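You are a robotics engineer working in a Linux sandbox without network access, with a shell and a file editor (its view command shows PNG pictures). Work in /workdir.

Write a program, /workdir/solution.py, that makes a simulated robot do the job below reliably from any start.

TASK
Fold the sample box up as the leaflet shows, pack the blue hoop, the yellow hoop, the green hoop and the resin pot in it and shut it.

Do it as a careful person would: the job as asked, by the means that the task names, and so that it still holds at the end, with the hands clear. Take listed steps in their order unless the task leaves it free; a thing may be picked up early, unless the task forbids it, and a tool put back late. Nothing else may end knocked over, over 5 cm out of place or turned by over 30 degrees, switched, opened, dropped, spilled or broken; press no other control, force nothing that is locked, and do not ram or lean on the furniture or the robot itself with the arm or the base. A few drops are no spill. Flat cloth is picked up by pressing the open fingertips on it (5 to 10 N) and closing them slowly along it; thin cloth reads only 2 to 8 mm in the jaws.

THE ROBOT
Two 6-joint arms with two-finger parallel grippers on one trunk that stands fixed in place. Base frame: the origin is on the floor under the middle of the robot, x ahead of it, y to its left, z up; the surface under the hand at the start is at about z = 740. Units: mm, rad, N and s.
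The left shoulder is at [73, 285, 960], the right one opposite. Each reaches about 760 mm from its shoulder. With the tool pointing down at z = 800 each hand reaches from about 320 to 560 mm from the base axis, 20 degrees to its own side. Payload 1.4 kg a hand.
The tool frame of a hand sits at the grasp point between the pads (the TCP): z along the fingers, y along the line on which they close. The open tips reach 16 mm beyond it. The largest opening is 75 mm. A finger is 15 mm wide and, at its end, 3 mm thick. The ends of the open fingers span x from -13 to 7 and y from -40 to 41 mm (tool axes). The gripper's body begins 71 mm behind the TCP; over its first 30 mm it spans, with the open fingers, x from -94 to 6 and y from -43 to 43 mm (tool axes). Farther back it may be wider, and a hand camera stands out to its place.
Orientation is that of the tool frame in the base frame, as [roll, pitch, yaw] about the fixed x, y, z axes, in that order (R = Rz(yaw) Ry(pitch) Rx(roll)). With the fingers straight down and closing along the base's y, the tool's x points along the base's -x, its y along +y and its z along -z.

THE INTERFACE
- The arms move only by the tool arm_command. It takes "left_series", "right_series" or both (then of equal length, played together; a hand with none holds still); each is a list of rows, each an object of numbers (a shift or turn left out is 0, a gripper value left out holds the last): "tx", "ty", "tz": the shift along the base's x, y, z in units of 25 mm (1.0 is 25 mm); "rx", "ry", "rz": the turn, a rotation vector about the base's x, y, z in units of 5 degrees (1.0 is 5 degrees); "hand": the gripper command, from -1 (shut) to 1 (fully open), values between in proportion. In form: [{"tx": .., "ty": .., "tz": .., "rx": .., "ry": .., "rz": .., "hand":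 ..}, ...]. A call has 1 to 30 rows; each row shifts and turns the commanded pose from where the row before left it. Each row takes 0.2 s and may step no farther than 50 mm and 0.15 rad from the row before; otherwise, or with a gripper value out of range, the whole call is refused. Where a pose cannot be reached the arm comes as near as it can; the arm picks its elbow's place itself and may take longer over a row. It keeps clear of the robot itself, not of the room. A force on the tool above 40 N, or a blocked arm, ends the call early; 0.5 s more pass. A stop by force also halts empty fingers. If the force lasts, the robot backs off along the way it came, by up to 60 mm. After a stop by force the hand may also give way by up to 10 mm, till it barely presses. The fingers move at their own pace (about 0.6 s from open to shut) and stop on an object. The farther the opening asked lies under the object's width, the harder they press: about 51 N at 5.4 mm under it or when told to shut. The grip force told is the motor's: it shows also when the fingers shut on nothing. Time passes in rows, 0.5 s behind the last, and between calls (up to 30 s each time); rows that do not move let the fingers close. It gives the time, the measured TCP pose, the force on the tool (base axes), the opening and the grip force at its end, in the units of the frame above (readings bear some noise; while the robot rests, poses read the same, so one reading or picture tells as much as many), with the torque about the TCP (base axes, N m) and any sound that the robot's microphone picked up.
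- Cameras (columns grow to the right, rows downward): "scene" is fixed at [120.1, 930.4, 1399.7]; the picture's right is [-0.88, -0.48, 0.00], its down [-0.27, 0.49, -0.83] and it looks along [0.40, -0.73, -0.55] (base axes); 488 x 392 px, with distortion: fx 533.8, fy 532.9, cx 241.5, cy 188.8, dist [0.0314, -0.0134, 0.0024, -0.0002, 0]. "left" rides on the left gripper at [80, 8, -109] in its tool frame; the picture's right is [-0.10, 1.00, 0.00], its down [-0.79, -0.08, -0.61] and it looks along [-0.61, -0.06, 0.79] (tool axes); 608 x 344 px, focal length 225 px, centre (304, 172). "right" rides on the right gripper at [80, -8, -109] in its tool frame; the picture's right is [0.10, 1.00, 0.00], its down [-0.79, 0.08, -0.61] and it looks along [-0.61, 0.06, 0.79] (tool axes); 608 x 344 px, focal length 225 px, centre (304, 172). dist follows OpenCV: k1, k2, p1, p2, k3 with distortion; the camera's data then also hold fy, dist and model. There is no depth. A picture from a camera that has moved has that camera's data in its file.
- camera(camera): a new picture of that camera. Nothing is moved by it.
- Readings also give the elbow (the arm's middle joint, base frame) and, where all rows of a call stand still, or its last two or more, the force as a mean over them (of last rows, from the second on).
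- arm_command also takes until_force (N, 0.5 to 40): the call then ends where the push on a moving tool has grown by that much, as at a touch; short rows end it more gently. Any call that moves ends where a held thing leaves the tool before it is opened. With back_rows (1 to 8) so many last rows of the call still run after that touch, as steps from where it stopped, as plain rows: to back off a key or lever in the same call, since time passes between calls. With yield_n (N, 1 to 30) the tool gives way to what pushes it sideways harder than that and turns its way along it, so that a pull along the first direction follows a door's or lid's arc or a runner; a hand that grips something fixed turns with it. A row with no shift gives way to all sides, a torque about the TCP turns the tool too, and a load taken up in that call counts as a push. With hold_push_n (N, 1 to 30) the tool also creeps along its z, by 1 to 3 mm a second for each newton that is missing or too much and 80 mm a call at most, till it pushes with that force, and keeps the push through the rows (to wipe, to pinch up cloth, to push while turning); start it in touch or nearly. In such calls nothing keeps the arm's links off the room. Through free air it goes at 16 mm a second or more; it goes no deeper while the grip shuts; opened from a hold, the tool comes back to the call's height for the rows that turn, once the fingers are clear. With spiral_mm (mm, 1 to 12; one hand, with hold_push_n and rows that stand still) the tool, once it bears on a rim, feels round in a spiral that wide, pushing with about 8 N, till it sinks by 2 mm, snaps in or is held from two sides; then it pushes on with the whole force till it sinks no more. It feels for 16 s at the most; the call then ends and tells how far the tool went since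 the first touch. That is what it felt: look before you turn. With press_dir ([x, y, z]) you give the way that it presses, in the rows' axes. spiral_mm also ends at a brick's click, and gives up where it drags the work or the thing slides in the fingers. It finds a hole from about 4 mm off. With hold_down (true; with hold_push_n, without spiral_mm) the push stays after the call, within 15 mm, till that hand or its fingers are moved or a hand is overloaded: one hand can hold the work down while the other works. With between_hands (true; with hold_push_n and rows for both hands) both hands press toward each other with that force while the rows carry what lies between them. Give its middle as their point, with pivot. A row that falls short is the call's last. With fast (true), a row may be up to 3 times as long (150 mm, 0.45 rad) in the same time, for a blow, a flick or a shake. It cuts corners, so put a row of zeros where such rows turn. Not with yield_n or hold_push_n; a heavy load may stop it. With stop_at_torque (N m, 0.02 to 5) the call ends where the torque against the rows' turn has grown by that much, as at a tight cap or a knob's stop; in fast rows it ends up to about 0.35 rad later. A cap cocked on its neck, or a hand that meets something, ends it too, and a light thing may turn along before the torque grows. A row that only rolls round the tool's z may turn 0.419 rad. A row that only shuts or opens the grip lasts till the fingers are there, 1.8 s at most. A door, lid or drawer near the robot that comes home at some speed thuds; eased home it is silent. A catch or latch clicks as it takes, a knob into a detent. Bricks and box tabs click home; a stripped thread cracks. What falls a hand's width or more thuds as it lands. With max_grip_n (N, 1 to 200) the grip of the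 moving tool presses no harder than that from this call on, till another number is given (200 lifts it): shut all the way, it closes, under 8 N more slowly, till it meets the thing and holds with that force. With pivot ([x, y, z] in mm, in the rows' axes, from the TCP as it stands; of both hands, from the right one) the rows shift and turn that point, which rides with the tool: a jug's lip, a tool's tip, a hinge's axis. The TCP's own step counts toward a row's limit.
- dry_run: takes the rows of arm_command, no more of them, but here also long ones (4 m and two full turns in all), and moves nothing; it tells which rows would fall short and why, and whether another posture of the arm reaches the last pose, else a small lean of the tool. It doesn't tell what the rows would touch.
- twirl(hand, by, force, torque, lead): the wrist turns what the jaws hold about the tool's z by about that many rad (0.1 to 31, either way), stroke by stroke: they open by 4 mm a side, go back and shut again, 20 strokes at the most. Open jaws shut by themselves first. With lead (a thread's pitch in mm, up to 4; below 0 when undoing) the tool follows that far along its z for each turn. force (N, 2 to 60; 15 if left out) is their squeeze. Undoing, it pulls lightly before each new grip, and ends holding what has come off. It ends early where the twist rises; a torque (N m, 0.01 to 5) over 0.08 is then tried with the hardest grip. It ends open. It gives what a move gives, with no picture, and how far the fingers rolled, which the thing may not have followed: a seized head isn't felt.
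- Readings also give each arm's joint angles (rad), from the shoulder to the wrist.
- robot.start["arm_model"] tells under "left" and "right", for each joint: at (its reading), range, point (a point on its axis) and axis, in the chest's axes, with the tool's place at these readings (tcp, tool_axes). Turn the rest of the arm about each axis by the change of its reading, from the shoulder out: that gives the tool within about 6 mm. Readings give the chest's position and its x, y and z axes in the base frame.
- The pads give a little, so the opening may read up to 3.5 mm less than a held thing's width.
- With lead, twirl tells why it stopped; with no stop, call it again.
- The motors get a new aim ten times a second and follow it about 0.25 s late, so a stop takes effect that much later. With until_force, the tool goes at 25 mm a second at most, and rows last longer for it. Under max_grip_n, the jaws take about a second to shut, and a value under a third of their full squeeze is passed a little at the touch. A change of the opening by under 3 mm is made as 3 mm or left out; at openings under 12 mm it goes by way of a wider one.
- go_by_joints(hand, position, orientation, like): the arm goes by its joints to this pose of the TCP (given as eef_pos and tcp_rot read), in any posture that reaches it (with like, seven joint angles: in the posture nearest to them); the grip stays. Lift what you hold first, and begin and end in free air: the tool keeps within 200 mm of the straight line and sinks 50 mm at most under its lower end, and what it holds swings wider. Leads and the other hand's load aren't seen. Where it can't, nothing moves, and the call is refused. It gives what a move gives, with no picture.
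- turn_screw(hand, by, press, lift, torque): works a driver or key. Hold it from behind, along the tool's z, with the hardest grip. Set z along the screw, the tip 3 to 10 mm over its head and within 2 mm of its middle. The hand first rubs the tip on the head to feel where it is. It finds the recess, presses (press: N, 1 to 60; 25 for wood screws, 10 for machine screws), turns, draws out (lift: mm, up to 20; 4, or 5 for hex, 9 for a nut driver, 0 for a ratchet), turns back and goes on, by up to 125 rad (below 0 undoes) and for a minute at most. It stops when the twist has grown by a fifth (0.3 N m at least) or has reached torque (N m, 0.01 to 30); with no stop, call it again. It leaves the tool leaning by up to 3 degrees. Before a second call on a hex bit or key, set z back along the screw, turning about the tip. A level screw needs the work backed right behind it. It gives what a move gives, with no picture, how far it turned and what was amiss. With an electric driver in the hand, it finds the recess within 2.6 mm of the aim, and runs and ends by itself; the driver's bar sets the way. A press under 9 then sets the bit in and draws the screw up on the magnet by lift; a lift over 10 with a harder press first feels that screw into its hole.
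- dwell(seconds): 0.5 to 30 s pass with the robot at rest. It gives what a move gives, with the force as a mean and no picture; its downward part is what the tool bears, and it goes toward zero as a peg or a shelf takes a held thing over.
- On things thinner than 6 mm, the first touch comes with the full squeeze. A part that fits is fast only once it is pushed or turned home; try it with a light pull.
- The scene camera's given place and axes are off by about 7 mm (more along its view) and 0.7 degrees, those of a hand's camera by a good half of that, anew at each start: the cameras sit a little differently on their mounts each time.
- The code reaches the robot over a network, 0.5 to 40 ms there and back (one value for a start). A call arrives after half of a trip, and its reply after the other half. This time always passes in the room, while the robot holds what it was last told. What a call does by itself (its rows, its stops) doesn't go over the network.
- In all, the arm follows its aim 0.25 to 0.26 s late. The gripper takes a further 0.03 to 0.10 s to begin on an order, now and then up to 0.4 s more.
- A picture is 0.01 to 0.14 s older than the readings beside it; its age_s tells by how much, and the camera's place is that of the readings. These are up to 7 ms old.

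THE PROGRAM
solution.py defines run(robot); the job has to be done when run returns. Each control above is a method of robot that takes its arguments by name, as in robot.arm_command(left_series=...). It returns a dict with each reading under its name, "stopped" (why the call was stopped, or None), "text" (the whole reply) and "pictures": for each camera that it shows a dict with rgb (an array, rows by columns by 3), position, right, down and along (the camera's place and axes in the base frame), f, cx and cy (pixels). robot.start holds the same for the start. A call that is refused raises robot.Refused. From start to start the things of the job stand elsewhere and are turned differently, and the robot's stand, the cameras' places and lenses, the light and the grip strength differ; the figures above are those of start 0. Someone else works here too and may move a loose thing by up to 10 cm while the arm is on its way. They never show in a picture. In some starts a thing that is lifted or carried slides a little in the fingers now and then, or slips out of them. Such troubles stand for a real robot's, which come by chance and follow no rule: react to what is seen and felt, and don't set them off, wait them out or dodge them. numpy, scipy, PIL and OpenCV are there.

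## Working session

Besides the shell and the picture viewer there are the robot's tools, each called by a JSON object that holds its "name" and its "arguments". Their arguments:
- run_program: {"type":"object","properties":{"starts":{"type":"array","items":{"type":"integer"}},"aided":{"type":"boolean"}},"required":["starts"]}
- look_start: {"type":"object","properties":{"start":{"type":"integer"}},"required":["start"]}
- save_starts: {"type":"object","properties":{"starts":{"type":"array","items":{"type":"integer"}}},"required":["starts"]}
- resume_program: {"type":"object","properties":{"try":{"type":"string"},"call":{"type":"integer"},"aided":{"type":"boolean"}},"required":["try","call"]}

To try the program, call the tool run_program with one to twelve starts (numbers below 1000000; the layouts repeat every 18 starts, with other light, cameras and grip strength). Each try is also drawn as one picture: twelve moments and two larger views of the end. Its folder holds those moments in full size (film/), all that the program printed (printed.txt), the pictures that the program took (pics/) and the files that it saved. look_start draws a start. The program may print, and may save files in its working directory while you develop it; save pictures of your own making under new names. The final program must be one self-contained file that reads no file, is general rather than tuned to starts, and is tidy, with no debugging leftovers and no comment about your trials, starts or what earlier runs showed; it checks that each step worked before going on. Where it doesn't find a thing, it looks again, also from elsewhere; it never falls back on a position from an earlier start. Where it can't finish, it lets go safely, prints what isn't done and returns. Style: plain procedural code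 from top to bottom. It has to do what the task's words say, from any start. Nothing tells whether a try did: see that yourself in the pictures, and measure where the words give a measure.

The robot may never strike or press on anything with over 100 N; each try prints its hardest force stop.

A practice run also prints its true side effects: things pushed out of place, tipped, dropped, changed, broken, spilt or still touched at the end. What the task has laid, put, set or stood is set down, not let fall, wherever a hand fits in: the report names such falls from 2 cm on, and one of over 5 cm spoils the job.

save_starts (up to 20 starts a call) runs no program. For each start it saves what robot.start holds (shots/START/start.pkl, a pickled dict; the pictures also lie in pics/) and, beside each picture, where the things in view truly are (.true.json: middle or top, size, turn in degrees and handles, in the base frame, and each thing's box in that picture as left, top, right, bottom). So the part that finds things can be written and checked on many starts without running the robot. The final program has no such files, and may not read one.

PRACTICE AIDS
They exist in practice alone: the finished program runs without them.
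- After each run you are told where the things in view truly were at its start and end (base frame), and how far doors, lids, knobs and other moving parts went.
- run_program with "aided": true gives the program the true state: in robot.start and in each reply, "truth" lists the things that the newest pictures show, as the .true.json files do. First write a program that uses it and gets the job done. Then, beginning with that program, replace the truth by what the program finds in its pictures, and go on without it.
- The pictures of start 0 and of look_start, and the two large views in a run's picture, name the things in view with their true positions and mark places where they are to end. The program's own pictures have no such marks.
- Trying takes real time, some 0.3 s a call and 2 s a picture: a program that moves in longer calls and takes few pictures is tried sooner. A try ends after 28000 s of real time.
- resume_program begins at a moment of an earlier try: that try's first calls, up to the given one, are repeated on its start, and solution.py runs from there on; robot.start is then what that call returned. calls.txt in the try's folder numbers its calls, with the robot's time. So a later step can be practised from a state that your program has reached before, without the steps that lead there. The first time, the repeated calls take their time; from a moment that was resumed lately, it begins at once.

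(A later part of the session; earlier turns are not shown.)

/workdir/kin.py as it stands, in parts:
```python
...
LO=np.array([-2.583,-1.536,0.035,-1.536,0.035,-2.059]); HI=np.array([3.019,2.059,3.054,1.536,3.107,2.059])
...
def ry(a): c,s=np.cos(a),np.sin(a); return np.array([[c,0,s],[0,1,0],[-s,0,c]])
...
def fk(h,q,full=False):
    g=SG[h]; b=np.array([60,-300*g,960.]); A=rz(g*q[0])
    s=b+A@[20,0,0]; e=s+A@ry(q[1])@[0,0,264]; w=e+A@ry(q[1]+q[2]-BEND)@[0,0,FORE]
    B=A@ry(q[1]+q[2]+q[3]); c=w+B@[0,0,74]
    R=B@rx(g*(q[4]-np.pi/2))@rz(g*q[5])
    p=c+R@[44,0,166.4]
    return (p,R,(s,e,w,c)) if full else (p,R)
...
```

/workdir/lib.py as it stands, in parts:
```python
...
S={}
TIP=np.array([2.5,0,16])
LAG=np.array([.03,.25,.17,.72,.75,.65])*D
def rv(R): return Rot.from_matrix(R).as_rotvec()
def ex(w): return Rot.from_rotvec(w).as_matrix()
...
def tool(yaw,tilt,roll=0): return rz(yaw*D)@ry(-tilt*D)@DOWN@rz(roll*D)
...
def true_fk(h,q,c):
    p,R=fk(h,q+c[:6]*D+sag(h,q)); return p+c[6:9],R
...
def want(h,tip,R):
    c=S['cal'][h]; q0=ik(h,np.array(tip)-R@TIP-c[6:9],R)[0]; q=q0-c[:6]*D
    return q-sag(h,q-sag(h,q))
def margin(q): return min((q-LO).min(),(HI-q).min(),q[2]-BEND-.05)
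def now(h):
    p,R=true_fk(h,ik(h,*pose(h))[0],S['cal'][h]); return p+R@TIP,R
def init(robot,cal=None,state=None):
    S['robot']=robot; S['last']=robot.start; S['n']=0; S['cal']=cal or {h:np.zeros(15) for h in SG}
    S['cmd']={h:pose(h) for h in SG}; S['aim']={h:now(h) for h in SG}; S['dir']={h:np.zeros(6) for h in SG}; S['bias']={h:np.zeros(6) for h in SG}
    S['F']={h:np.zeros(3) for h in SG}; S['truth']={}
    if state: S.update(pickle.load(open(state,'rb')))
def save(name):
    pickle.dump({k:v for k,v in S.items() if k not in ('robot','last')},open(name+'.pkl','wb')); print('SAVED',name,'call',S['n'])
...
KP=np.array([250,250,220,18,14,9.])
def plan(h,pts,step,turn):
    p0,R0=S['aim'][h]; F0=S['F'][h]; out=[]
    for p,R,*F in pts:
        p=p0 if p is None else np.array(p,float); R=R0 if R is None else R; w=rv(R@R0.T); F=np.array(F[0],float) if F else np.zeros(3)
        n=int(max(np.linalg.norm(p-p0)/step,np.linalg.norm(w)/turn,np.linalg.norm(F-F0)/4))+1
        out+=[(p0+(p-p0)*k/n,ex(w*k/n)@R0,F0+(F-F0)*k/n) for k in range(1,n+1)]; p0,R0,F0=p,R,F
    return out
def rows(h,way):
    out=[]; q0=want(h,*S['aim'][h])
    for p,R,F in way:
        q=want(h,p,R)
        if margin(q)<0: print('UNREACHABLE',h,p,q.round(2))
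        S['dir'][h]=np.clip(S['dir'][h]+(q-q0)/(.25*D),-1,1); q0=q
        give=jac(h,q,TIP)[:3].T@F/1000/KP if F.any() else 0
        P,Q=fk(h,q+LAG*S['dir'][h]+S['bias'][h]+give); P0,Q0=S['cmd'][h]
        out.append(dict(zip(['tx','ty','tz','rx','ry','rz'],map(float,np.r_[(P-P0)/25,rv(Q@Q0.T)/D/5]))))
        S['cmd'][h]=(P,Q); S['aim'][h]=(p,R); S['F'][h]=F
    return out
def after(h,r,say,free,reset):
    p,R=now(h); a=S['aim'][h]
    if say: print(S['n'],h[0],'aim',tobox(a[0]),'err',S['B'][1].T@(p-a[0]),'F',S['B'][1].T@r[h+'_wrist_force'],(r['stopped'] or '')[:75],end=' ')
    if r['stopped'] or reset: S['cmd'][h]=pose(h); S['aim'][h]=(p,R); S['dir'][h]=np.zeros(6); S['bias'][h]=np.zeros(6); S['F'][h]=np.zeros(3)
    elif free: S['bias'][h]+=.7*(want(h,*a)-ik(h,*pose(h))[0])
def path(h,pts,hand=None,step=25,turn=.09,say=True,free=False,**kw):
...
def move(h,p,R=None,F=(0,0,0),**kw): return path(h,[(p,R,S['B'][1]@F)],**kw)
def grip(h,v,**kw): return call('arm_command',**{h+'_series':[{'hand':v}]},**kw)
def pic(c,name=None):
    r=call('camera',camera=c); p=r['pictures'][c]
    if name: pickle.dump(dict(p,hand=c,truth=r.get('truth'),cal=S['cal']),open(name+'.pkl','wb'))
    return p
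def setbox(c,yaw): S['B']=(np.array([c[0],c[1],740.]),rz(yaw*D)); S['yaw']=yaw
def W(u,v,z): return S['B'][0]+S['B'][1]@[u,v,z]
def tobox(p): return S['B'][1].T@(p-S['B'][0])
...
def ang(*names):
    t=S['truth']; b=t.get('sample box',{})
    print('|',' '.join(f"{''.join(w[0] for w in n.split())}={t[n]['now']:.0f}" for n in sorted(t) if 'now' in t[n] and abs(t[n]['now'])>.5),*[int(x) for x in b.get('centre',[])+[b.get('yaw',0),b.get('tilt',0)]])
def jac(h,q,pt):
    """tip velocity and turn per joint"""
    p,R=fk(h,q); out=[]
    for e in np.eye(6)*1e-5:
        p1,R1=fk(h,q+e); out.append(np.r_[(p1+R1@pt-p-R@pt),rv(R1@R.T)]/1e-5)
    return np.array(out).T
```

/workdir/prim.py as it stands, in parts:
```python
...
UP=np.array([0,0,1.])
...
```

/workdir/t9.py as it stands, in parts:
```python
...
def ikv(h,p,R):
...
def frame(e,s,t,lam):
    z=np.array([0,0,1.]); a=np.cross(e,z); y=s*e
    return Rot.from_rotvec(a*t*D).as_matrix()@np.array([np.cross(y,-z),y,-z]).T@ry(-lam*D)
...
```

```bash
cd /workdir && cat > solution.py <<'E'
import sys; sys.path.insert(0,'/workdir')
from prim import *
def run(robot):
    init(robot,state='/workdir/runs/015_start0/s3.pkl'); setbox([376.2,10],9.8)
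    h,s,lam='left',1,20; O,e,L=W(0,86.5,1.4),S['B'][1]@[0,1,0],48.5
    def at(x,z,t=-45,y=0):
        R=frame(e,s,t,lam); return O+e*x+UP*z+R@[-4*np.sign(lam),s*y,0],R
    path(h,[at(70,30,0),at(65,12)],free=True)
    path(h,[at(35,8)],free=True)
    def arc(a,r=34): return at(r*np.cos(a*D)+2*np.sin(a*D),r*np.sin(a*D)-2*np.cos(a*D))
    path(h,[arc(b) for b in range(30,91,10)],step=4)
    save('s4')
    for a in (110,130,150,170,185):
        path(h,[(*arc(b),6*(-e*np.sin(b*D)+UP*np.cos(b*D))) for b in (a-20,a-10,a)],step=4)
        path(h,[arc(b) for b in range(a,39,-10)],step=10)
        path(h,[arc(b) for b in range(50,a,10)],step=6,say=False)
    path(h,[at(0,80)])
E
```

```text
(no output)
```

{"name": "resume_program", "arguments": {"try": "015_start0", "call": 30, "aided": true}}

```text
start 0: the program ran to its end; ended at 101 s after 19 calls; force stops 1, the hardest at 40 N; side effects: sample box is still touched; picture: runs/016_start0/film.png
truly, at the start (base frame, mm): sample box middle [375.0, 17.0, 741.0], turned -80.0 degrees; blue hoop middle [428.0, -212.0, 758.0], turned 169.0 degrees; sample box inside top [377.0, 17.0, 743.0], turned -80.0 degrees; yellow hoop middle [350.0, -197.0, 758.0], turned 169.0 degrees; green hoop middle [413.0, -295.0, 758.0], turned 169.0 degrees; resin pot middle [334.0, -280.0, 759.0], turned 169.0 degrees; sample box front wall middle [283.0, 1.0, 741.0], turned to -0.0 degrees (shut 90.0, open 0.0); sample box wall top middle [256.0, -3.0, 741.0], turned to -0.0 degrees (shut 90.0, open 0.0); sample box inner wall middle [230.0, -8.0, 741.0], turned to -0.0 degrees (shut 90.0, open 0.0); sample box left front ear middle [263.0, 110.0, 741.0], turned to -0.0 degrees (shut 90.0, open 0.0);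 sample box right front ear middle [300.0, -108.0, 741.0], turned to -0.0 degrees (shut 90.0, open 0.0); sample board middle [381.0, -246.0, 744.0], turned 169.0 degrees; sample box left side middle [357.0, 126.0, 741.0], turned to 0.0 degrees (shut 90.0, open 0.0); sample box right side middle [394.0, -92.0, 741.0], turned to 0.0 degrees (shut 90.0, open 0.0); sample box back wall middle [467.0, 33.0, 741.0], turned to -0.0 degrees (shut 90.0, open 0.0); sample box left back ear middle [448.0, 141.0, 741.0], turned to 0.0 degrees (shut 90.0, open 0.0)
truly, at the end (base frame, mm): sample box middle [387.0, -3.0, 741.0], turned -81.0 degrees; sample box inside top [388.0, -2.0, 743.0], turned -81.0 degrees; sample box right side middle [405.0, -112.0, 742.0], turned to 0.2 degrees (shut 90.0, open 0.0); sample box left side middle [373.0, 82.0, 766.0], turned to 92.1 degrees (shut 90.0, open 0.0); sample box front wall middle [295.0, -18.0, 742.0], turned to 0.6 degrees (shut 90.0, open 0.0); sample box left front ear middle [283.0, 86.0, 766.0], turned to -40.3 degrees (shut 90.0, open 0.0); sample box back wall middle [479.0, 13.0, 742.0], turned to 0.1 degrees (shut 90.0, open 0.0); sample box left back ear middle [455.0, 113.0, 766.0], turned to -40.4 degrees (shut 90.0, open 0.0); sample box right front ear middle [311.0, -127.0, 742.0], turned to 0.0 degrees (shut 90.0, open 0.0); sample box right back ear middle [496.0, -96.0, 742.0], turned to 0.1 degrees (shut 90.0, open 0.0); sample box wall top middle [268.0, -23.0, 742.0], turned to 0.0 degrees (shut 90.0, open 0.0); sample box inner wall middle [241.0, -27.0, 742.0], turned to -0.0 degrees (shut 90.0, open 0.0); sample box lid middle [565.0, 27.0, 742.0], turned to -0.1 degrees (shut 90.0, open 0.0); sample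 box right lid wing middle [585.0, -71.0, 742.0], turned to 0.0 degrees (shut 90.0, open 0.0); sample board middle [381.0, -247.0, 744.0], turned 169.0 degrees; sample box left lid wing middle [552.0, 126.0, 742.0], turned to 0.0 degrees (shut 90.0, open 0.0)
truly, parts that move: sample box front wall turns from 90 (shut) to 0 (open) degrees: -0 at the start, -0 to 0.6 on the way, 0.6 at the end; sample box wall top turns from 90 (shut) to 0 (open) degrees: -0 at the start, -0 to -0 on the way, 0 at the end; sample box inner wall turns from 90 (shut) to 0 (open) degrees: -0 at the start, -0 to -0 on the way, -0 at the end; sample box left front ear turns from 90 (shut) to 0 (open) degrees: -0 at the start, -76.6 to -0 on the way, -40.3 at the end; sample box right front ear turns from 90 (shut) to 0 (open) degrees: -0 at the start, -0 to -0 on the way, 0 at the end; sample box left side turns from 90 (shut) to 0 (open) degrees: 0 at the start, 0 to 160.4 on the way, 92.1 at the end; sample box right side turns from 90 (shut) to 0 (open) degrees: 0 at the start, 0 to 0.2 on the way, 0.2 at the end; sample box back wall turns from 90 (shut) to 0 (open) degrees: -0 at the start, -0 to 0.1 on the way, 0.1 at the end
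31 l aim [  3.8 152.5  14.4] err [ 2.6 -2.3  5. ] F [0.2 0.8 0.5]  | ls=30 376 10 741 -80 0
32 l aim [  3.8 122.5  10.4] err [-0.2 -0.5  1.4] F [-0.4  0.7  1.1]  | ls=36 376 10 741 -80 0
33 l aim [ 3.8 89.5 36.4] err [ 3.6  4.7 -2.5] F [0.4 4.2 0.3]  | ls=86 376 10 741 -80 0
SAVED s4 call 33
34 l aim [ 3.8 77.7 35. ] err [ 2.2 -2.5  1.1] F [0.2 3.5 0.6]  | ls=115 376 10 741 -80 0
35 l aim [  3.8 114.8  22.7] err [ 1.  -1.4  1.5] F [-0.1 -0.9  1.3]  | ls=58 376 10 741 -80 0
37 l aim [ 3.8 67.1 29.7] err [ 1.8 -0.9  0.2] F [-0.1  3.9  1.7]  | ls=131 376 10 741 -80 0
38 l aim [  3.8 114.8  22.7] err [ 1.2 -0.7  1.9] F [-0.7 -0.5  0.8]  | ls=67 376 10 741 -80 0
40 l aim [ 3.8 59.  21.1] err [0.5 2.8 0.3] F [-3.8 15.  14.8]  | lbe=-17 lfe=-18 ls=144 376 10 741 -80 0
41 l aim [  3.8 114.8  22.7] err [ 1.1 -0.5  1.4] F [0.  0.1 1.1]  | lbe=-8 lfe=-8 ls=76 376 10 741 -80 0
43 l aim [ 3.8 54.3 10.2] err [0.9 1.3 2.4] F [-3.5 15.6 18.4]  | lbe=-74 lfe=-74 ls=160 378 8 741 -80 0
44 l aim [  3.8 114.8  22.7] err [ 0.8 -0.4  1.3] F [-1.2 -0.7  1.6]  | lbe=-37 lfe=-37 ls=86 378 9 741 -80 0
46 l aim [ 3.8 53.4  1.4] err [ 3.4 -1.8 13.3] F [-1.3  5.7  6.4] stopped in row 6 (right hand): the force on the tool passed its limit at 40 | fw=1 lbe=-75 lfe=-75 ls=159 381 4 741 -80 0
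47 l aim [  3.8 112.9  25. ] err [-3.7  1.6 -4.9] F [0.6 0.7 0.5]  | fw=1 lbe=-40 lfe=-40 ls=91 382 3 741 -80 0
49 l aim [ 3.8 87.5 82.4] err [ 0.5  0.1 -1.9] F [ 1.  -1.7 -0.8]  | fw=1 lbe=-40 lfe=-40 ls=92 387 -3 741 -81 0
```

```bash
cd /workdir
python3 - <<'E'
import re
s=open('/workdir/lib.py').read()
s=s.replace('''    p0,R0=S['aim'][h]; F0=S['F'][h]; out=[]
    for p,R,*F in pts:
        p=p0 if p is None else np.array(p,float); R=R0 if R is None else R; w=rv(R@R0.T); F=np.array(F[0],float) if F else np.zeros(3)
        n=int(max(np.linalg.norm(p-p0)/step,np.linalg.norm(w)/turn,np.linalg.norm(F-F0)/4))+1
        out+=[(p0+(p-p0)*k/n,ex(w*k/n)@R0,F0+(F-F0)*k/n) for k in range(1,n+1)]; p0,R0,F0=p,R,F
''','''    p0,R0=S['aim'][h]; F0=S['F'][h]; out=[]; o0=S['last'][h+'_opening']
    for p,R,*X in pts:
        p=p0 if p is None else np.array(p,float); R=R0 if R is None else R; w=rv(R@R0.T); F=np.array(X[0],float) if X else np.zeros(3)
        o=X[1] if len(X)>1 else None
        n=int(max(np.linalg.norm(p-p0)/step,np.linalg.norm(w)/turn,np.linalg.norm(F-F0)/4))+1
        out+=[(p0+(p-p0)*k/n,ex(w*k/n)@R0,F0+(F-F0)*k/n,None if o is None else o0+(o-o0)*k/n) for k in range(1,n+1)]; p0,R0,F0=p,R,F; o0=o0 if o is None else o
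''')
s=s.replace("for p,R,F in way:","for p,R,F,o in way:")
s=s.replace("        S['cmd'][h]=(P,Q); S['aim'][h]=(p,R); S['F'][h]=F\n","        S['cmd'][h]=(P,Q); S['aim'][h]=(p,R); S['F'][h]=F\n        if o is not None: out[-1]['hand']=float(np.clip(o/37.5-1,-1,1))\n")
s=s.replace("S['B'][1].T@r[h+'_wrist_force'],(r['stopped'] or '')[:75],end=' ')","S['B'][1].T@r[h+'_wrist_force'],'o',r[h+'_opening'],r[h+'_grip_force'],(r['stopped'] or '')[:85],end=' ')")
s=s.replace("def after(h,r,say,free,reset):\n","def after(h,r,say,free,reset):\n    for l in r['text'].split('\\n'):\n        if 'sound' in l or 'click' in l: print(l[:150])\n")
open('/workdir/lib.py','w').write(s)
E
cat > prim.py <<'E'
from lib import *
from t9 import ikv
UP=np.array([0,0,1.])
def unit(v): return v/np.linalg.norm(v)
def setopen(h,o,**kw): return grip(h,o/37.5-1,**kw)
def locate():
    b=S['truth']['sample box']; setbox(b['centre'],b['yaw']+90)
def angle(n): return S['truth'][n]['now']
def look(h):
    pic(h); locate(); ang()
def span(I,T,s,lam):
    """hand pose for inner tip I and outer tip T (box frame)"""
    c=unit(T-I); z=unit(-UP+c*c[2]); R=S['B'][1]@np.array([np.cross(s*c,z),s*c,z]).T@ry(-lam*D)
    return W(*(I+T)/2)+R@[-4*np.sign(lam),0,0],R
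def tips(h,s,lam):
    p,R=now(h); p=p+R@[4*np.sign(lam),0,0]; d=R[:,1]*s*S['last'][h+'_opening']/2
    return tobox(p-d),tobox(p+d)
def choose(hands,spans,lams=range(-20,41,10),pref=15):
    best=(-9,)
    for h in hands:
        for s in (1,-1):
            for lam in lams:
                ps=[span(I,T,s,lam) for I,T in spans]; R=np.array([p[1] for p in ps]); P=np.array([p[0] for p in ps])-R@TIP
                m=ikv(h,P,R)[1].min(); best=max(best,(min(m,.3)-abs(lam-pref)/400,round(m,2),h,s,lam))
    print('choose',best[1:]); return best[2:]
PRESS=np.array([0,0,-18.])
def hover(h,I,T,s,lam,z=75):
    p,R=S['aim'][h]; q,Q=span(I+UP*z,T+UP*z,s,lam)
    path(h,([(np.r_[p[:2],q[2]],R)] if p[2]<q[2]-5 else [])+[(q,Q)],hand=np.linalg.norm(T-I)/37.5-1,free=True,say=False)
def press(h,I,T,s,lam):
    move(h,*span(I+UP*7,T+UP*7,s,lam),free=True,say=False,step=15)
    move(h,*span(I-UP*5,T-UP*5,s,lam),until_force=3,step=3,say=False)
    z=tips(h,s,lam)[0][2]-I[2]
    path(h,[(*span(I+UP*z,T+UP*z,s,lam),PRESS)])
    return tips(h,s,lam)[0]*[1,1,0]+UP*(I[2]+z)
PAN={'left side':((0,86.5),(0,1),48.5),'right side':((0,-86.5),(0,-1),48.5),'inner wall':((-120.4,0),(-1,0),51),'left lid wing':((195,81.7),(0,1),40.3),'right lid wing':((195,-81.7),(0,-1),40.3),'lid flap':((245.4,0),(1,0),38.8)}
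def fold(hands,name,goal,flat=False,roll=45,passes=4):
    O,e,L=PAN[name]; O=np.r_[O,2.8]; e=np.r_[e,0.]
    def ray(t): return e*np.cos(t*D)+UP*np.sin(t*D)
    h,s,lam=choose(hands,[(O-20*e+UP*z,O-20*e+UP*z+o*ray(t)) for z,t,o in ((0,0,73),(75,0,73),(0,roll,60),(0,roll,25))])
    hover(h,O-20*e,O+53*e,s,lam)
    for k in range(passes+1):
        look(h); a0=angle(name)+(angle('wall top') if name=='inner wall' else 0)
        if a0>=goal or k==passes: break
        X=min(73-5-L*np.cos(a0*D)-1.4*np.sin(a0*D),L+6); t0=-1.5 if a0<5 else 2
        I=O-X*e; hover(h,I,I+73*ray(t0),s,lam)
        I=press(h,I,I+73*ray(t0),s,lam); X=(O-I)@e
        r=setopen(h,X+2,max_grip_n=10); o=r[h+'_opening']
        for t in np.linspace(t0,roll,6)[1:]:
            r=path(h,[(*span(I,I+max(o-3,X*np.cos(t*D)+2)*ray(t),s,lam),PRESS)],step=2.5,hand=(X*np.cos(t*D)+2)/37.5-1); o=r[h+'_opening']
        I1=tips(h,s,lam)[0]; print('slid',I1-I)
        if flat and X>L+2:
            way=[]
            for a in (145,155,165,175):
                T=O+26*ray(a)+UP*(1.4*-np.cos(a*D)-1.4); way.append((*span(I,T,s,lam),PRESS,np.linalg.norm(T-I)))
            path(h,way,step=2,max_grip_n=20); o=np.linalg.norm(T-I)
            path(h,[(*span(I,I+45*ray(roll),s,lam),PRESS,45)],step=4)
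            o=45
        path(h,[(*span(I,I+max(o,60)*ray(roll),s,lam),PRESS,max(o,60)),(*span(I+UP*4,I+UP*4+max(o,60)*ray(roll),s,lam),0*UP),(*span(I+UP*20,I+UP*20+73*ray(roll),s,lam),0*UP,73)],step=5)
        hover(h,O-20*e,O+53*e,s,lam)
    return h
def ear(hands,side,end,goal,passes=3):
    name=f"{'left' if side>0 else 'right'} {'back' if end>0 else 'front'} ear"; m=np.array([end,side,1.])
    def spans(b0,sa):
        v0=86.5+45*np.cos(sa*D)
        if b0<35: return np.array([42,56,2.8]),[(88,v0+9),(88,88),(82,72),(72,62),(62,61)]
        return np.array([72,17,2.8]),[(65.7+30*np.cos(b0*D)+16*np.sin(b0*D),v0-30*np.sin(b0*D)+10*np.cos(b0*D)),(80,68),(66,62),(52,66),(43,76),(40,84)]
    h=None
    for k in range(passes+1):
        if h: look(h)
        b0=angle(name) if h else 0; sa=angle(name.split()[0]+' side') if h else 70
        if b0>=goal or k==passes: break
        I,Ts=spans(b0,sa); I=I*m; Ts=[np.r_[T,10]*m for T in Ts]
        first=h is None
        h,s,lam=choose(hands,[(I,T) for T in Ts]+[(I+UP*75,Ts[0]+UP*75)],pref=20)
        hover(h,I,Ts[0],s,lam)
        if first: continue
        I=press(h,I,Ts[0],s,lam)
        for T in Ts[1:]: path(h,[(*span(I,T,s,lam),PRESS,np.linalg.norm(T-I))],step=3,max_grip_n=20)
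        path(h,[(*span(I,T,s,lam),PRESS,np.linalg.norm(T-I)) for T in Ts[-2:0:-1]]+[(*span(I+UP*4,Ts[1]+UP*4,s,lam),0*UP)],step=5)
        hover(h,I,Ts[1],s,lam)
E
cat > solution.py <<'E'
import sys; sys.path.insert(0,'/workdir')
from prim import *
def run(robot):
    init(robot,pickle.load(open('/workdir/cal0.pkl','rb'))); setbox([375.2,17],9.8)
    move('right',np.array([250,-330,980]),tool(0,0))
    fold(['left'],'left side',62)
    save('s1')
    fold(['left'],'right side',62)
    save('s2')
E
```

```text
(no output)
```

{"name": "run_program", "arguments": {"starts": [0], "aided": true}}

```text
start 0: the program crashed; ended at 74 s after 43 calls; force stops 0; side effects: none; picture: runs/017_start0/film.png
truly, at the start (base frame, mm): sample box middle [375.0, 17.0, 741.0], turned -80.0 degrees; blue hoop middle [428.0, -212.0, 758.0], turned 169.0 degrees; sample box inside top [377.0, 17.0, 743.0], turned -80.0 degrees; yellow hoop middle [350.0, -197.0, 758.0], turned 169.0 degrees; green hoop middle [413.0, -295.0, 758.0], turned 169.0 degrees; resin pot middle [334.0, -280.0, 759.0], turned 169.0 degrees; sample box front wall middle [283.0, 1.0, 741.0], turned to -0.0 degrees (shut 90.0, open 0.0); sample box wall top middle [256.0, -3.0, 741.0], turned to -0.0 degrees (shut 90.0, open 0.0); sample box inner wall middle [230.0, -8.0, 741.0], turned to -0.0 degrees (shut 90.0, open 0.0); sample box left front ear middle [263.0, 110.0, 741.0], turned to -0.0 degrees (shut 90.0, open 0.0); sample box right front ear middle [300.0, -108.0, 741.0], turned to -0.0 degrees (shut 90.0, open 0.0); sample board middle [381.0, -246.0, 744.0], turned 169.0 degrees; sample box left side middle [357.0, 126.0, 741.0], turned to 0.0 degrees (shut 90.0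, open 0.0); sample box right side middle [394.0, -92.0, 741.0], turned to 0.0 degrees (shut 90.0, open 0.0); sample box back wall middle [467.0, 33.0, 741.0], turned to -0.0 degrees (shut 90.0, open 0.0); sample box left back ear middle [448.0, 141.0, 741.0], turned to 0.0 degrees (shut 90.0, open 0.0)
truly, at the end (base frame, mm): sample box middle [379.0, -15.0, 742.0], turned -79.0 degrees; blue hoop middle [430.0, -222.0, 758.0], turned 173.0 degrees; sample box inside top [381.0, -15.0, 743.0], turned -79.0 degrees; yellow hoop middle [351.0, -211.0, 758.0], turned 173.0 degrees; green hoop middle [419.0, -305.0, 758.0], turned 173.0 degrees; resin pot middle [340.0, -294.0, 759.0], turned 173.0 degrees; sample box left side middle [362.0, 78.0, 764.0], turned to 70.6 degrees (shut 90.0, open 0.0); sample box left back ear middle [453.0, 95.0, 764.0], turned to -1.1 degrees (shut 90.0, open 0.0); sample box left front ear middle [268.0, 60.0, 764.0], turned to -1.1 degrees (shut 90.0, open 0.0); sample box front wall middle [288.0, -33.0, 742.0], turned to 0.0 degrees (shut 90.0, open 0.0); sample box back wall middle [471.0, 2.0, 742.0], turned to 0.0 degrees (shut 90.0, open 0.0); sample box wall top middle [261.0, -38.0, 742.0], turned to -0.0 degrees (shut 90.0, open 0.0); sample box inner wall middle [234.0, -43.0, 742.0], turned to -0.0 degrees (shut 90.0, open 0.0); sample box right side middle [400.0, -124.0, 742.0], turned to 0.2 degrees (shut 90.0, open 0.0); sample box left lid wing middle [542.0, 118.0, 742.0], turned to 0.0 degrees (shut 90.0, open 0.0); sample box lid middle [558.0, 19.0, 742.0], turned to -0.0 degrees (shut 90.0, open 0.0)
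truly, parts that move: sample box front wall turns from 90 (shut) to 0 (open) degrees: -0 at the start, -0 to 0.1 on the way, 0 at the end; sample box wall top turns from 90 (shut) to 0 (open) degrees: -0 at the start, -0 to -0 on the way, -0 at the end; sample box inner wall turns from 90 (shut) to 0 (open) degrees: -0 at the start, -0 to -0 on the way, -0 at the end; sample box left front ear turns from 90 (shut) to 0 (open) degrees: -0 at the start, -2.6 to -0 on the way, -1.1 at the end; sample box right front ear turns from 90 (shut) to 0 (open) degrees: -0 at the start, -0 to 1 on the way, 1 at the end; sample box left side turns from 90 (shut) to 0 (open) degrees: 0 at the start, 0 to 135.9 on the way, 70.6 at the end; sample box right side turns from 90 (shut) to 0 (open) degrees: 0 at the start, 0 to 0.2 on the way, 0.2 at the end; sample box back wall turns from 90 (shut) to 0 (open) degrees: -0 at the start, -0 to -0 on the way, 0 at the end
 0.2  | lbe=-3 lfe=-3 ls=136 rfe=1 381 -19 741 -79 0
slid [ 2.5 -1.2 -2.7]
UNREACHABLE left [369.1  48.6 755.9] [0.9 1.4 0.7 1.6 2.4 1.1]
UNREACHABLE left [368.4  52.  759.3] [0.9 1.3 0.7 1.6 2.4 1.1]
UNREACHABLE left [367.8  55.3 762.7] [0.9 1.3 0.8 1.6 2.4 1.1]
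UNREACHABLE left [367.1  58.6 766.1] [0.9 1.3 0.8 1.6 2.4 1.1]
UNREACHABLE left [367.1  58.6 766.9] [0.9 1.3 0.8 1.6 2.4 1.1]
UNREACHABLE left [367.1  58.6 767.7] [0.9 1.3 0.8 1.6 2.4 1.1]
UNREACHABLE left [367.1  58.6 768.5] [0.9 1.3 0.8 1.6 2.4 1.1]
UNREACHABLE left [367.1  58.6 769.3] [0.9 1.3 0.8 1.6 2.4 1.1]
UNREACHABLE left [367.1  58.6 770.1] [0.9 1.3 0.8 1.6 2.4 1.1]
UNREACHABLE left [366.9  59.5 774.2] [0.9 1.3 0.8 1.6 2.4 1.1]
UNREACHABLE left [366.8  60.4 778.4] [0.9 1.2 0.9 1.6 2.4 1.1]
UNREACHABLE left [366.6  61.3 782.5] [0.9 1.2 0.9 1.6 2.4 1.1]
UNREACHABLE left [366.4  62.2 786.6] [0.9 1.2 0.9 1.6 2.4 1.1]
UNREACHABLE left [366.2  63.1 790.7] [0.9 1.2 0.9 1.6 2.4 1.1]
40 l aim [ 2.2 83.3 50.7] err [ 3.9  4.1 -0.2] F [ 0.8 -1.9 -0.9] o 70.4 0.0  | lbe=-1 lfe=-1 ls=71 379 -15 742 -79 0
UNREACHABLE left [366.2  63.1 805.3] [0.9 1.2 0.9 1.6 2.4 1.1]
UNREACHABLE left [366.2  63.1 819.8] [0.9 1.2 0.9 1.6 2.4 1.1]
| lbe=-1 lfe=-1 ls=71 379 -15 742 -79 0
SAVED s1 call 42
choose (np.float64(0.28), 'left', -1, 40)
Traceback (most recent call last):
  File "solution.py", line 8, in run
    fold(['left'],'right side',62)
    ~~~~^^^^^^^^^^^^^^^^^^^^^^^^^^
  File "/workdir/prim.py", line 41, in fold
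    hover(h,O-20*e,O+53*e,s,lam)
    ~~~~~^^^^^^^^^^^^^^^^^^^^^^^
  File "/workdir/prim.py", line 29, in hover
    path(h,([(np.r_[p[:2],q[2]],R)] if p[2]<q[2]-5 else [])+[(q,Q)],hand=np.linalg.norm(T-I)/37.5-1,free=True,say=False)
    ~~~~^^^^^^^^^^^^^^^^^^^^^^^^^^^^^^^^^^^^^^^^^^^^^^^^^^^^^^^^^^^^^^^^^^^^^^^^^^^^^^^^^^^^^^^^^^^^^^^^^^^^^^^^^^^^^^^^
  File "/workdir/lib.py", line 79, in path
    r=call('arm_command',**{h+'_series':rs[i:i+30]},**kw)
  File "/workdir/lib.py", line 43, in call
    r=getattr(S['robot'],name)(**kw); S['n']+=1
Refused: row 1 steps farther than a row can; nothing moved
```

```bash
cd /workdir && grep -v UNREACH runs/017_start0/printed.txt | cut -c1-200 | head -50; grep -c UNREACH runs/017_start0/printed.txt
```

```text
1 r aim [-182.4 -320.6  240. ] err [-2.2  0.5  0.3] F [ 0.4 -1.2  1.4] o 75.0 0.0  |  375 17 741 -80 0
choose (np.float64(0.29), 'left', 1, 30)
|  375 17 741 -80 0
7 l aim [  3.5 103.5   3.7] err [-1.7  0.4 -2.6] F [-2.2 -1.7 18.6] o 74.8 0.0  |  375 17 741 -80 0
9 l aim [ 1.5 98.5  9.1] err [ 0.7  3.7 -1.8] F [-0.2  5.8 24.9] o 66.6 10.2  | ls=14 375 18 741 -80 0
10 l aim [ 1.5 96.3 14. ] err [ 1.   2.6 -1.1] F [-0.9  3.6 23.7] o 65.0 7.7  | ls=28 375 18 741 -80 0
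11 l aim [ 1.5 93.4 18.3] err [ 1.6  1.5 -0.6] F [-0.1  1.8 23.6] o 62.4 8.2  | ls=42 375 18 741 -80 0
12 l aim [ 1.5 89.5 21.7] err [ 1.2  6.7 -1.6] F [ 1.8  2.5 14.1] o 52.6 2.9  | ls=48 375 18 741 -80 0
13 l aim [ 1.5 82.6 21.6] err [-1.2 10.5 -1.3] F [ 0.8  5.7 12.4] o 45.2 4.1  | ls=52 376 13 742 -80 0
slid [-1.2 12.8 -0.3]
14 l aim [ 1.5 90.9 49.9] err [2.1 1.4 0.7] F [ 1.1 -2.2 -1.7] o 73.0 0.1  | ls=24 378 1 741 -78 0
| ls=24 378 1 741 -78 0
20 l aim [ 3.5 99.8  6.6] err [-2.3  0.1 -3.8] F [-1.4  2.4 22.7] o 72.6 0.0  | ls=24 379 1 741 -78 0
22 l aim [ 1.3 96.2 11.5] err [ 0.6 -0.8 -3.1] F [-0.5  2.9 25.4] o 67.2 9.0  | ls=39 379 1 741 -78 0
23 l aim [ 1.3 93.3 15.8] err [ 1.9 -1.2 -2.7] F [-0.8  1.4 25.5] o 63.0 9.1  | ls=54 379 1 741 -78 0
24 l aim [ 1.3 89.2 19.1] err [ 2.7 -1.4 -2.4] F [ 0.3  0.4 22.9] o 57.8 5.9  | ls=68 379 1 741 -78 0
25 l aim [ 1.3 84.5 21.2] err [ 1.6  3.1 -2.5] F [ 1.3  0.4 17.9] o 48.6 2.3  | ls=76 379 0 741 -78 0
26 l aim [ 1.3 78.3 20.9] err [-1.5 11.4 -1.9] F [ 2.4  4.8 14.9] o 39.8 7.9  | ls=74 377 -6 741 -79 0
slid [-1.7 14.1 -0.3]
27 l aim [ 1.3 88.  50.6] err [1.3 2.3 0.1] F [ 0.3 -2.  -1.3] o 73.0 0.0  | ls=38 380 -19 742 -79 0
| ls=38 380 -19 742 -79 0
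33 l aim [ 3.5 94.2  6.8] err [-1.4  0.9 -3.8] F [-1.5  2.6 22.4] o 72.6 0.0  | ls=38 380 -19 741 -79 0
35 l aim [ 2.2 91.3 11.6] err [ 0.1 -3.7 -4.3] F [-1.1  1.4 22.1] o 60.0 1.8  | ls=62 380 -19 741 -79 0
36 l aim [ 2.2 85.1 14.8] err [ 1.5 -6.7 -5.3] F [-0.8 -0.8 22.5] o 43.8 0.1  | ls=89 381 -19 741 -79 0
37 l aim [ 2.2 76.  14.8] err [ 1.8 -7.  -5.7] F [-1.8 -1.9 20.5] o 26.4 3.0  | ls=121 381 -19 741 -79 0
38 l aim [ 2.2 67.4 12.3] err [ 2.1 -2.1 -2.6] F [-1.2 -2.3 20.9] o 23.4 0.0  | ls=129 381 -19 741 -79 0
39 l aim [ 2.2 65.1 12.5] err [ 2.3 -1.5 -3.1] F [-1.1 -2.5 21.8] o 20.4 0.2  | lbe=-3 lfe=-3 ls=136 rfe=1 381 -19 741 -79 0
slid [ 2.5 -1.2 -2.7]
40 l aim [ 2.2 83.3 50.7] err [ 3.9  4.1 -0.2] F [ 0.8 -1.9 -0.9] o 70.4 0.0  | lbe=-1 lfe=-1 ls=71 379 -15 742 -79 0
| lbe=-1 lfe=-1 ls=71 379 -15 742 -79 0
SAVED s1 call 42
choose (np.float64(0.28), 'left', -1, 40)
Traceback (most recent call last):
  File "solution.py", line 8, in run
    fold(['left'],'right side',62)
    ~~~~^^^^^^^^^^^^^^^^^^^^^^^^^^
  File "/workdir/prim.py", line 41, in fold
    hover(h,O-20*e,O+53*e,s,lam)
    ~~~~~^^^^^^^^^^^^^^^^^^^^^^^
  File "/workdir/prim.py", line 29, in hover
    path(h,([(np.r_[p[:2],q[2]],R)] if p[2]<q[2]-5 else [])+[(q,Q)],hand=np.linalg.norm(T-I)/37.5-1,free=True,say=False)
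    ~~~~^^^^^^^^^^^^^^^^^^^^^^^^^^^^^^^^^^^^^^^^^^^^^^^^^^^^^^^^^^^^^^^^^^^^^^^^^^^^^^^^^^^^^^^^^^^^^^^^^^^^^^^^^^^^^^^^
  File "/workdir/lib.py", line 79, in path
    r=call('arm_command',**{h+'_series':rs[i:i+30]},**kw)
  File "/workdir/lib.py", line 43, in call
    r=getattr(S['robot'],name)(**kw); S['n']+=1
17
```

```bash
cd /workdir && cat >> lib.py <<'E'
def cmdq(h,p,R,F=None):
    q=want(h,p,R)
    return q if F is None else q+jac(h,q,TIP)[:3].T@F/1000/KP
def travel(h,p,R,o=None,low=None,say=False):
    """joint-space move between two free poses"""
    c=S['cal'][h]; p0,R0=S['aim'][h]; q0,q1=want(h,p0,R0),want(h,p,R); low=min(p0[2],p[2]) if low is None else low
    n=int(max(abs(q1-q0).max()/.07,np.linalg.norm(rv(R@R0.T))/.07,np.linalg.norm(p-p0)/25))+1; way=[]
    for k in range(1,n+1):
        P,Q=true_fk(h,q0+(q1-q0)*k/n,c); P=P+Q@TIP; P[2]=max(P[2],low); way.append((P,Q))
    way[-1]=(p,R)
    return path(h,way,hand=None if o is None else o/37.5-1,step=45,turn=.14,free=True,say=say)
E
python3 - <<'E'
s=open('/workdir/lib.py').read()
s=s.replace("        if margin(q)<0: print('UNREACHABLE',h,p,q.round(2))\n","")
s=s.replace("P,Q=fk(h,q+LAG*S['dir'][h]+S['bias'][h]+give); P0","qq=q+LAG*S['dir'][h]+S['bias'][h]+give; worst=min(worst,margin(qq))\n        P,Q=fk(h,np.clip(qq,LO+[0,0,BEND,0,0,0]+.005,HI-.005)); P0")
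s=s.replace("    out=[]; q0=want(h,*S['aim'][h])\n","    out=[]; q0=want(h,*S['aim'][h]); worst=1\n")
s=s.replace("(o/37.5-1,-1,1))\n    return out","(o/37.5-1,-1,1))\n    if worst<0: print('UNREACHABLE',round(worst,2),qq.round(2))\n    return out")
open('/workdir/lib.py','w').write(s)
s=open('/workdir/prim.py').read()
a=s.index('def choose'); b=s.index('def press')
s=s[:a]+'''PRESS=np.array([0,0,-22.])
def choose(hands,spans,lams=range(-20,41,10),pref=15):
    best=(-9,)
    for h in hands:
        for s in (1,-1):
            for lam in lams:
                m=min(min(margin(cmdq(h,*span(I,T,s,lam),F)) for F in (None,PRESS)) for I,T in spans)
                best=max(best,(min(m,.25)-abs(lam-pref)/400,round(float(m),2),h,s,lam))
    print('choose',best[1:]); return best[2:]
def hover(h,I,T,s,lam,z=75):
    p,R=S['aim'][h]; q,Q=span(I+UP*z,T+UP*z,s,lam)
    if p[2]<q[2]-10: move(h,np.r_[p[:2],q[2]],say=False)
    travel(h,q,Q,np.linalg.norm(T-I))
def anchor(h,I,s,lam): return np.r_[tips(h,s,lam)[0][:2],I[2]]
'''+s[b:]
a=s.index("        r=setopen(h,X+2"); b=s.index("    return h\ndef ear")
s=s[:a]+'''        r=setopen(h,X+2,max_grip_n=8); o=r[h+'_opening']; I0=I
        for t in np.linspace(t0,roll,6)[1:]:
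            I=anchor(h,I,s,lam); X=(O-I)@e
            r=path(h,[(*span(I,I+max(o-4,X*np.cos(t*D)+2)*ray(t),s,lam),PRESS)],step=2.5,hand=(X*np.cos(t*D)+2)/37.5-1,max_grip_n=6 if a0<20 else 8); o=r[h+'_opening']
        I=anchor(h,I,s,lam); print('slid',I-I0)
        if flat and X>L+2:
            way=[]
            for a in (145,155,165,175):
                T=O+26*ray(a)+UP*(1.4*-np.cos(a*D)-1.4); way.append((*span(I,T,s,lam),PRESS,np.linalg.norm(T-I)))
            path(h,way,step=2,max_grip_n=20); o=np.linalg.norm(T-I)
            path(h,[(*span(I,I+35*ray(roll),s,lam),PRESS,35)],step=4); o=35
        path(h,[(*span(I,I+oo*ray(t),s,lam),PRESS,oo) for t,oo in ((30,max(60,o+5)),(15,73),(3,73))],step=4)
        I=anchor(h,I,s,lam)
        path(h,[(*span(I+UP*4,I+UP*4+73*ray(3),s,lam),0*UP)],step=5)
        hover(h,I,I+73*ray(0),s,lam)
'''+s[b:]
s=s.replace("(0,roll,60),(0,roll,25))])","(0,roll,60),(0,roll,25))]+[(O-40*e,O-40*e+30*ray(roll))])")
open('/workdir/prim.py','w').write(s)
E
cat > solution.py <<'E'
import sys; sys.path.insert(0,'/workdir')
from prim import *
def run(robot):
    init(robot,pickle.load(open('/workdir/cal0.pkl','rb'))); setbox([375.2,17],9.8)
    move('right',np.array([250,-330,980]),tool(0,0))
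    fold(['left'],'left side',62)
    save('s1')
    fold(['left'],'right side',62)
    save('s2')
E
```

```text
(no output)
```

{"name": "run_program", "arguments": {"starts": [0], "aided": true}}

```text
start 0: the program ran to its end; ended at 213 s after 125 calls; force stops 1, the hardest at 40 N; side effects: none; picture: runs/018_start0/film.png
truly, at the start (base frame, mm): sample box middle [375.0, 17.0, 741.0], turned -80.0 degrees; blue hoop middle [428.0, -212.0, 758.0], turned 169.0 degrees; sample box inside top [377.0, 17.0, 743.0], turned -80.0 degrees; yellow hoop middle [350.0, -197.0, 758.0], turned 169.0 degrees; green hoop middle [413.0, -295.0, 758.0], turned 169.0 degrees; resin pot middle [334.0, -280.0, 759.0], turned 169.0 degrees; sample box front wall middle [283.0, 1.0, 741.0], turned to -0.0 degrees (shut 90.0, open 0.0); sample box wall top middle [256.0, -3.0, 741.0], turned to -0.0 degrees (shut 90.0, open 0.0); sample box inner wall middle [230.0, -8.0, 741.0], turned to -0.0 degrees (shut 90.0, open 0.0); sample box left front ear middle [263.0, 110.0, 741.0], turned to -0.0 degrees (shut 90.0, open 0.0); sample box right front ear middle [300.0, -108.0, 741.0], turned to -0.0 degrees (shut 90.0, open 0.0); sample board middle [381.0, -246.0, 744.0], turned 169.0 degrees; sample box left side middle [357.0, 126.0, 741.0], turned to 0.0 degrees (shut 90.0, open 0.0); sample box right side middle [394.0, -92.0, 741.0], turned to 0.0 degrees (shut 90.0, open 0.0); sample box back wall middle [467.0, 33.0, 741.0], turned to -0.0 degrees (shut 90.0, open 0.0); sample box left back ear middle [448.0, 141.0, 741.0], turned to 0.0 degrees (shut 90.0, open 0.0)
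truly, at the end (base frame, mm): sample box middle [358.0, 22.0, 742.0], turned -79.0 degrees; blue hoop middle [428.0, -212.0, 758.0], turned 169.0 degrees; sample box inside top [359.0, 23.0, 743.0], turned -79.0 degrees; yellow hoop middle [350.0, -197.0, 758.0], turned 169.0 degrees; green hoop middle [413.0, -295.0, 758.0], turned 169.0 degrees; resin pot middle [334.0, -280.0, 759.0], turned 169.0 degrees; sample box right side middle [379.0, -84.0, 751.0], turned to 23.3 degrees (shut 90.0, open 0.0); sample box right back ear middle [470.0, -66.0, 751.0], turned to 0.0 degrees (shut 90.0, open 0.0); sample box right front ear middle [286.0, -103.0, 751.0], turned to 0.0 degrees (shut 90.0, open 0.0); sample box front wall middle [266.0, 4.0, 742.0], turned to 0.1 degrees (shut 90.0, open 0.0); sample box back wall middle [449.0, 41.0, 742.0], turned to -0.0 degrees (shut 90.0, open 0.0); sample board middle [381.0, -246.0, 744.0], turned 169.0 degrees; sample box wall top middle [239.0, -1.0, 742.0], turned to -0.0 degrees (shut 90.0, open 0.0); sample box inner wall middle [213.0, -6.0, 742.0], turned to -0.0 degrees (shut 90.0, open 0.0); sample box right lid wing middle [558.0, -40.0, 742.0], turned to 0.0 degrees (shut 90.0, open 0.0); sample box left side middle [337.0, 127.0, 756.0], turned to 35.5 degrees (shut 90.0, open 0.0)
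truly, parts that move: sample box front wall turns from 90 (shut) to 0 (open) degrees: -0 at the start, -0 to 0.1 on the way, 0.1 at the end; sample box wall top turns from 90 (shut) to 0 (open) degrees: -0 at the start, -0 to -0 on the way, -0 at the end; sample box inner wall turns from 90 (shut) to 0 (open) degrees: -0 at the start, -0 to -0 on the way, -0 at the end; sample box left front ear turns from 90 (shut) to 0 (open) degrees: -0 at the start, -0 to 0.1 on the way, 0.1 at the end; sample box right front ear turns from 90 (shut) to 0 (open) degrees: -0 at the start, -0 to -0 on the way, 0 at the end; sample box left side turns from 90 (shut) to 0 (open) degrees: 0 at the start, 0 to 74 on the way, 35.5 at the end; sample box right side turns from 90 (shut) to 0 (open) degrees: 0 at the start, 0 to 45.4 on the way, 23.3 at the end; sample box back wall turns from 90 (shut) to 0 (open) degrees: -0 at the start, -0 to 0.1 on the way, -0 at the end
 5 741 -77 0
89 l aim [  0.5 -69.6  13.9] err [-0.5  2.7 -8.9] F [ 2.4 -4.7 13.3] o 23.2 0.0  | ls=36 rs=2 361 6 741 -77 0
90 l aim [  0.1 -65.1  14.9] err [ -1.4   3.5 -10.6] F [ 0.9 -5.1 15.1] o 23.0 0.1  | ls=36 rs=2 360 9 741 -77 0
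slid [-3.6  8.6  0. ]
91 l aim [ -1.2 -90.7   9.5] err [ 2.5 19.8  7. ] F [-0.5 -0.6  3.3] o 37.4 0.2 stopped in row 2 (left hand): the force on the tool passed its limit at 40 N (the rea | ls=36 rs=2 360 10 741 -77 0
92 l aim [  1.7 -95.5  13.5] err [ 0.5 -2.  -6. ] F [-1.3  1.2  1. ] o 34.2 0.0  | ls=36 rs=2 363 6 742 -77 0
| ls=36 rs=2 362 7 742 -77 0
99 l aim [   3.8 -103.5    5.2] err [-1.9  3.5 -6.9] F [ 0.4 -1.7 25.9] o 73.0 0.0  | rs=2 362 7 741 -77 0
101 l aim [  2.  -97.2  10.7] err [-0.3  3.2 -7. ] F [-1.5 -1.4 26.4] o 65.2 16.5  | ls=36 rs=14 362 6 741 -77 0
102 l aim [  2.2 -90.6  15.1] err [-1.3  5.8 -8.6] F [ 0.3  0.1 25.2] o 49.6 0.1  | ls=36 rs=6 363 6 741 -77 0
103 l aim [  1.4 -81.   16.1] err [ -2.2   8.8 -12.2] F [ 0.7  0.7 21.2] o 23.6 0.0  | ls=36 rs=6 363 5 741 -77 0
104 l aim [ -0.6 -70.1  12.3] err [ 0.7  1.8 -7.5] F [ 1.4 -4.2 12.7] o 23.2 0.1  | ls=36 rs=6 363 5 741 -77 0
105 l aim [  0.3 -66.   13.2] err [ -1.    3.5 -10.2] F [ 0.4 -5.9 15.5] o 18.8 0.0  | ls=36 rs=6 362 7 741 -77 0
slid [-2.6  6.8  0. ]
106 l aim [ -0.6 -93.1   8. ] err [ 1.1 -3.1 -7.6] F [-0.4 -3.3 26.3] o 72.8 0.0  | ls=36 rs=6 362 7 741 -77 0
107 l aim [  1.3 -96.3  12. ] err [ 1.6 -0.3 -0.3] F [-1.1  2.  -0.4] o 73.2 0.0  | ls=36 rs=6 361 9 742 -77 0
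| ls=36 rs=6 361 9 742 -77 0
114 l aim [   3.8 -103.3    8.9] err [-2.7  4.9 -8.5] F [ 0.9 -3.5 27.6] o 72.8 0.1  | rs=6 361 9 741 -77 0
116 l aim [  1.2 -92.5  13.3] err [-1.5  0.8 -7.5] F [-0.2 -2.7 26.3] o 64.8 3.1  | ls=36 rs=22 361 10 741 -77 0
117 l aim [  0.1 -88.4  17.5] err [-0.5  0.  -7.5] F [-0.4 -0.6 24.2] o 62.0 9.5  | ls=36 rs=35 361 10 741 -77 0
118 l aim [ -0.  -84.6  21. ] err [-0.7 -0.4 -8.3] F [-0.5 -3.2 18.1] o 57.6 7.2  | ls=36 rs=45 361 11 741 -77 0
119 l aim [ -0.3 -81.2  23.3] err [ -3.   10.8 -16.4] F [ 0.9 -2.5 10.9] o 22.4 0.0  | ls=36 rs=23 359 20 741 -78 0
120 l aim [ -3.2 -67.8  14.1] err [ -1.4   4.5 -11.1] F [ 1.6 -5.  14.7] o 17.8 0.1  | ls=36 rs=23 359 20 741 -78 0
slid [-5.7  4.2  0. ]
121 l aim [ -4.5 -94.3   9.5] err [ 1.9 -2.8 -8.2] F [-0.7 -3.4 26.4] o 72.0 0.0  | rs=23 359 20 741 -78 0
122 l aim [ -1.7 -97.5  13.5] err [ 1.2  2.  -3. ] F [-0.9  0.5 -0.4] o 72.4 0.0  | rs=23 358 22 742 -79 0
| ls=36 rs=23 358 22 742 -79 0
SAVED s2 call 125
```

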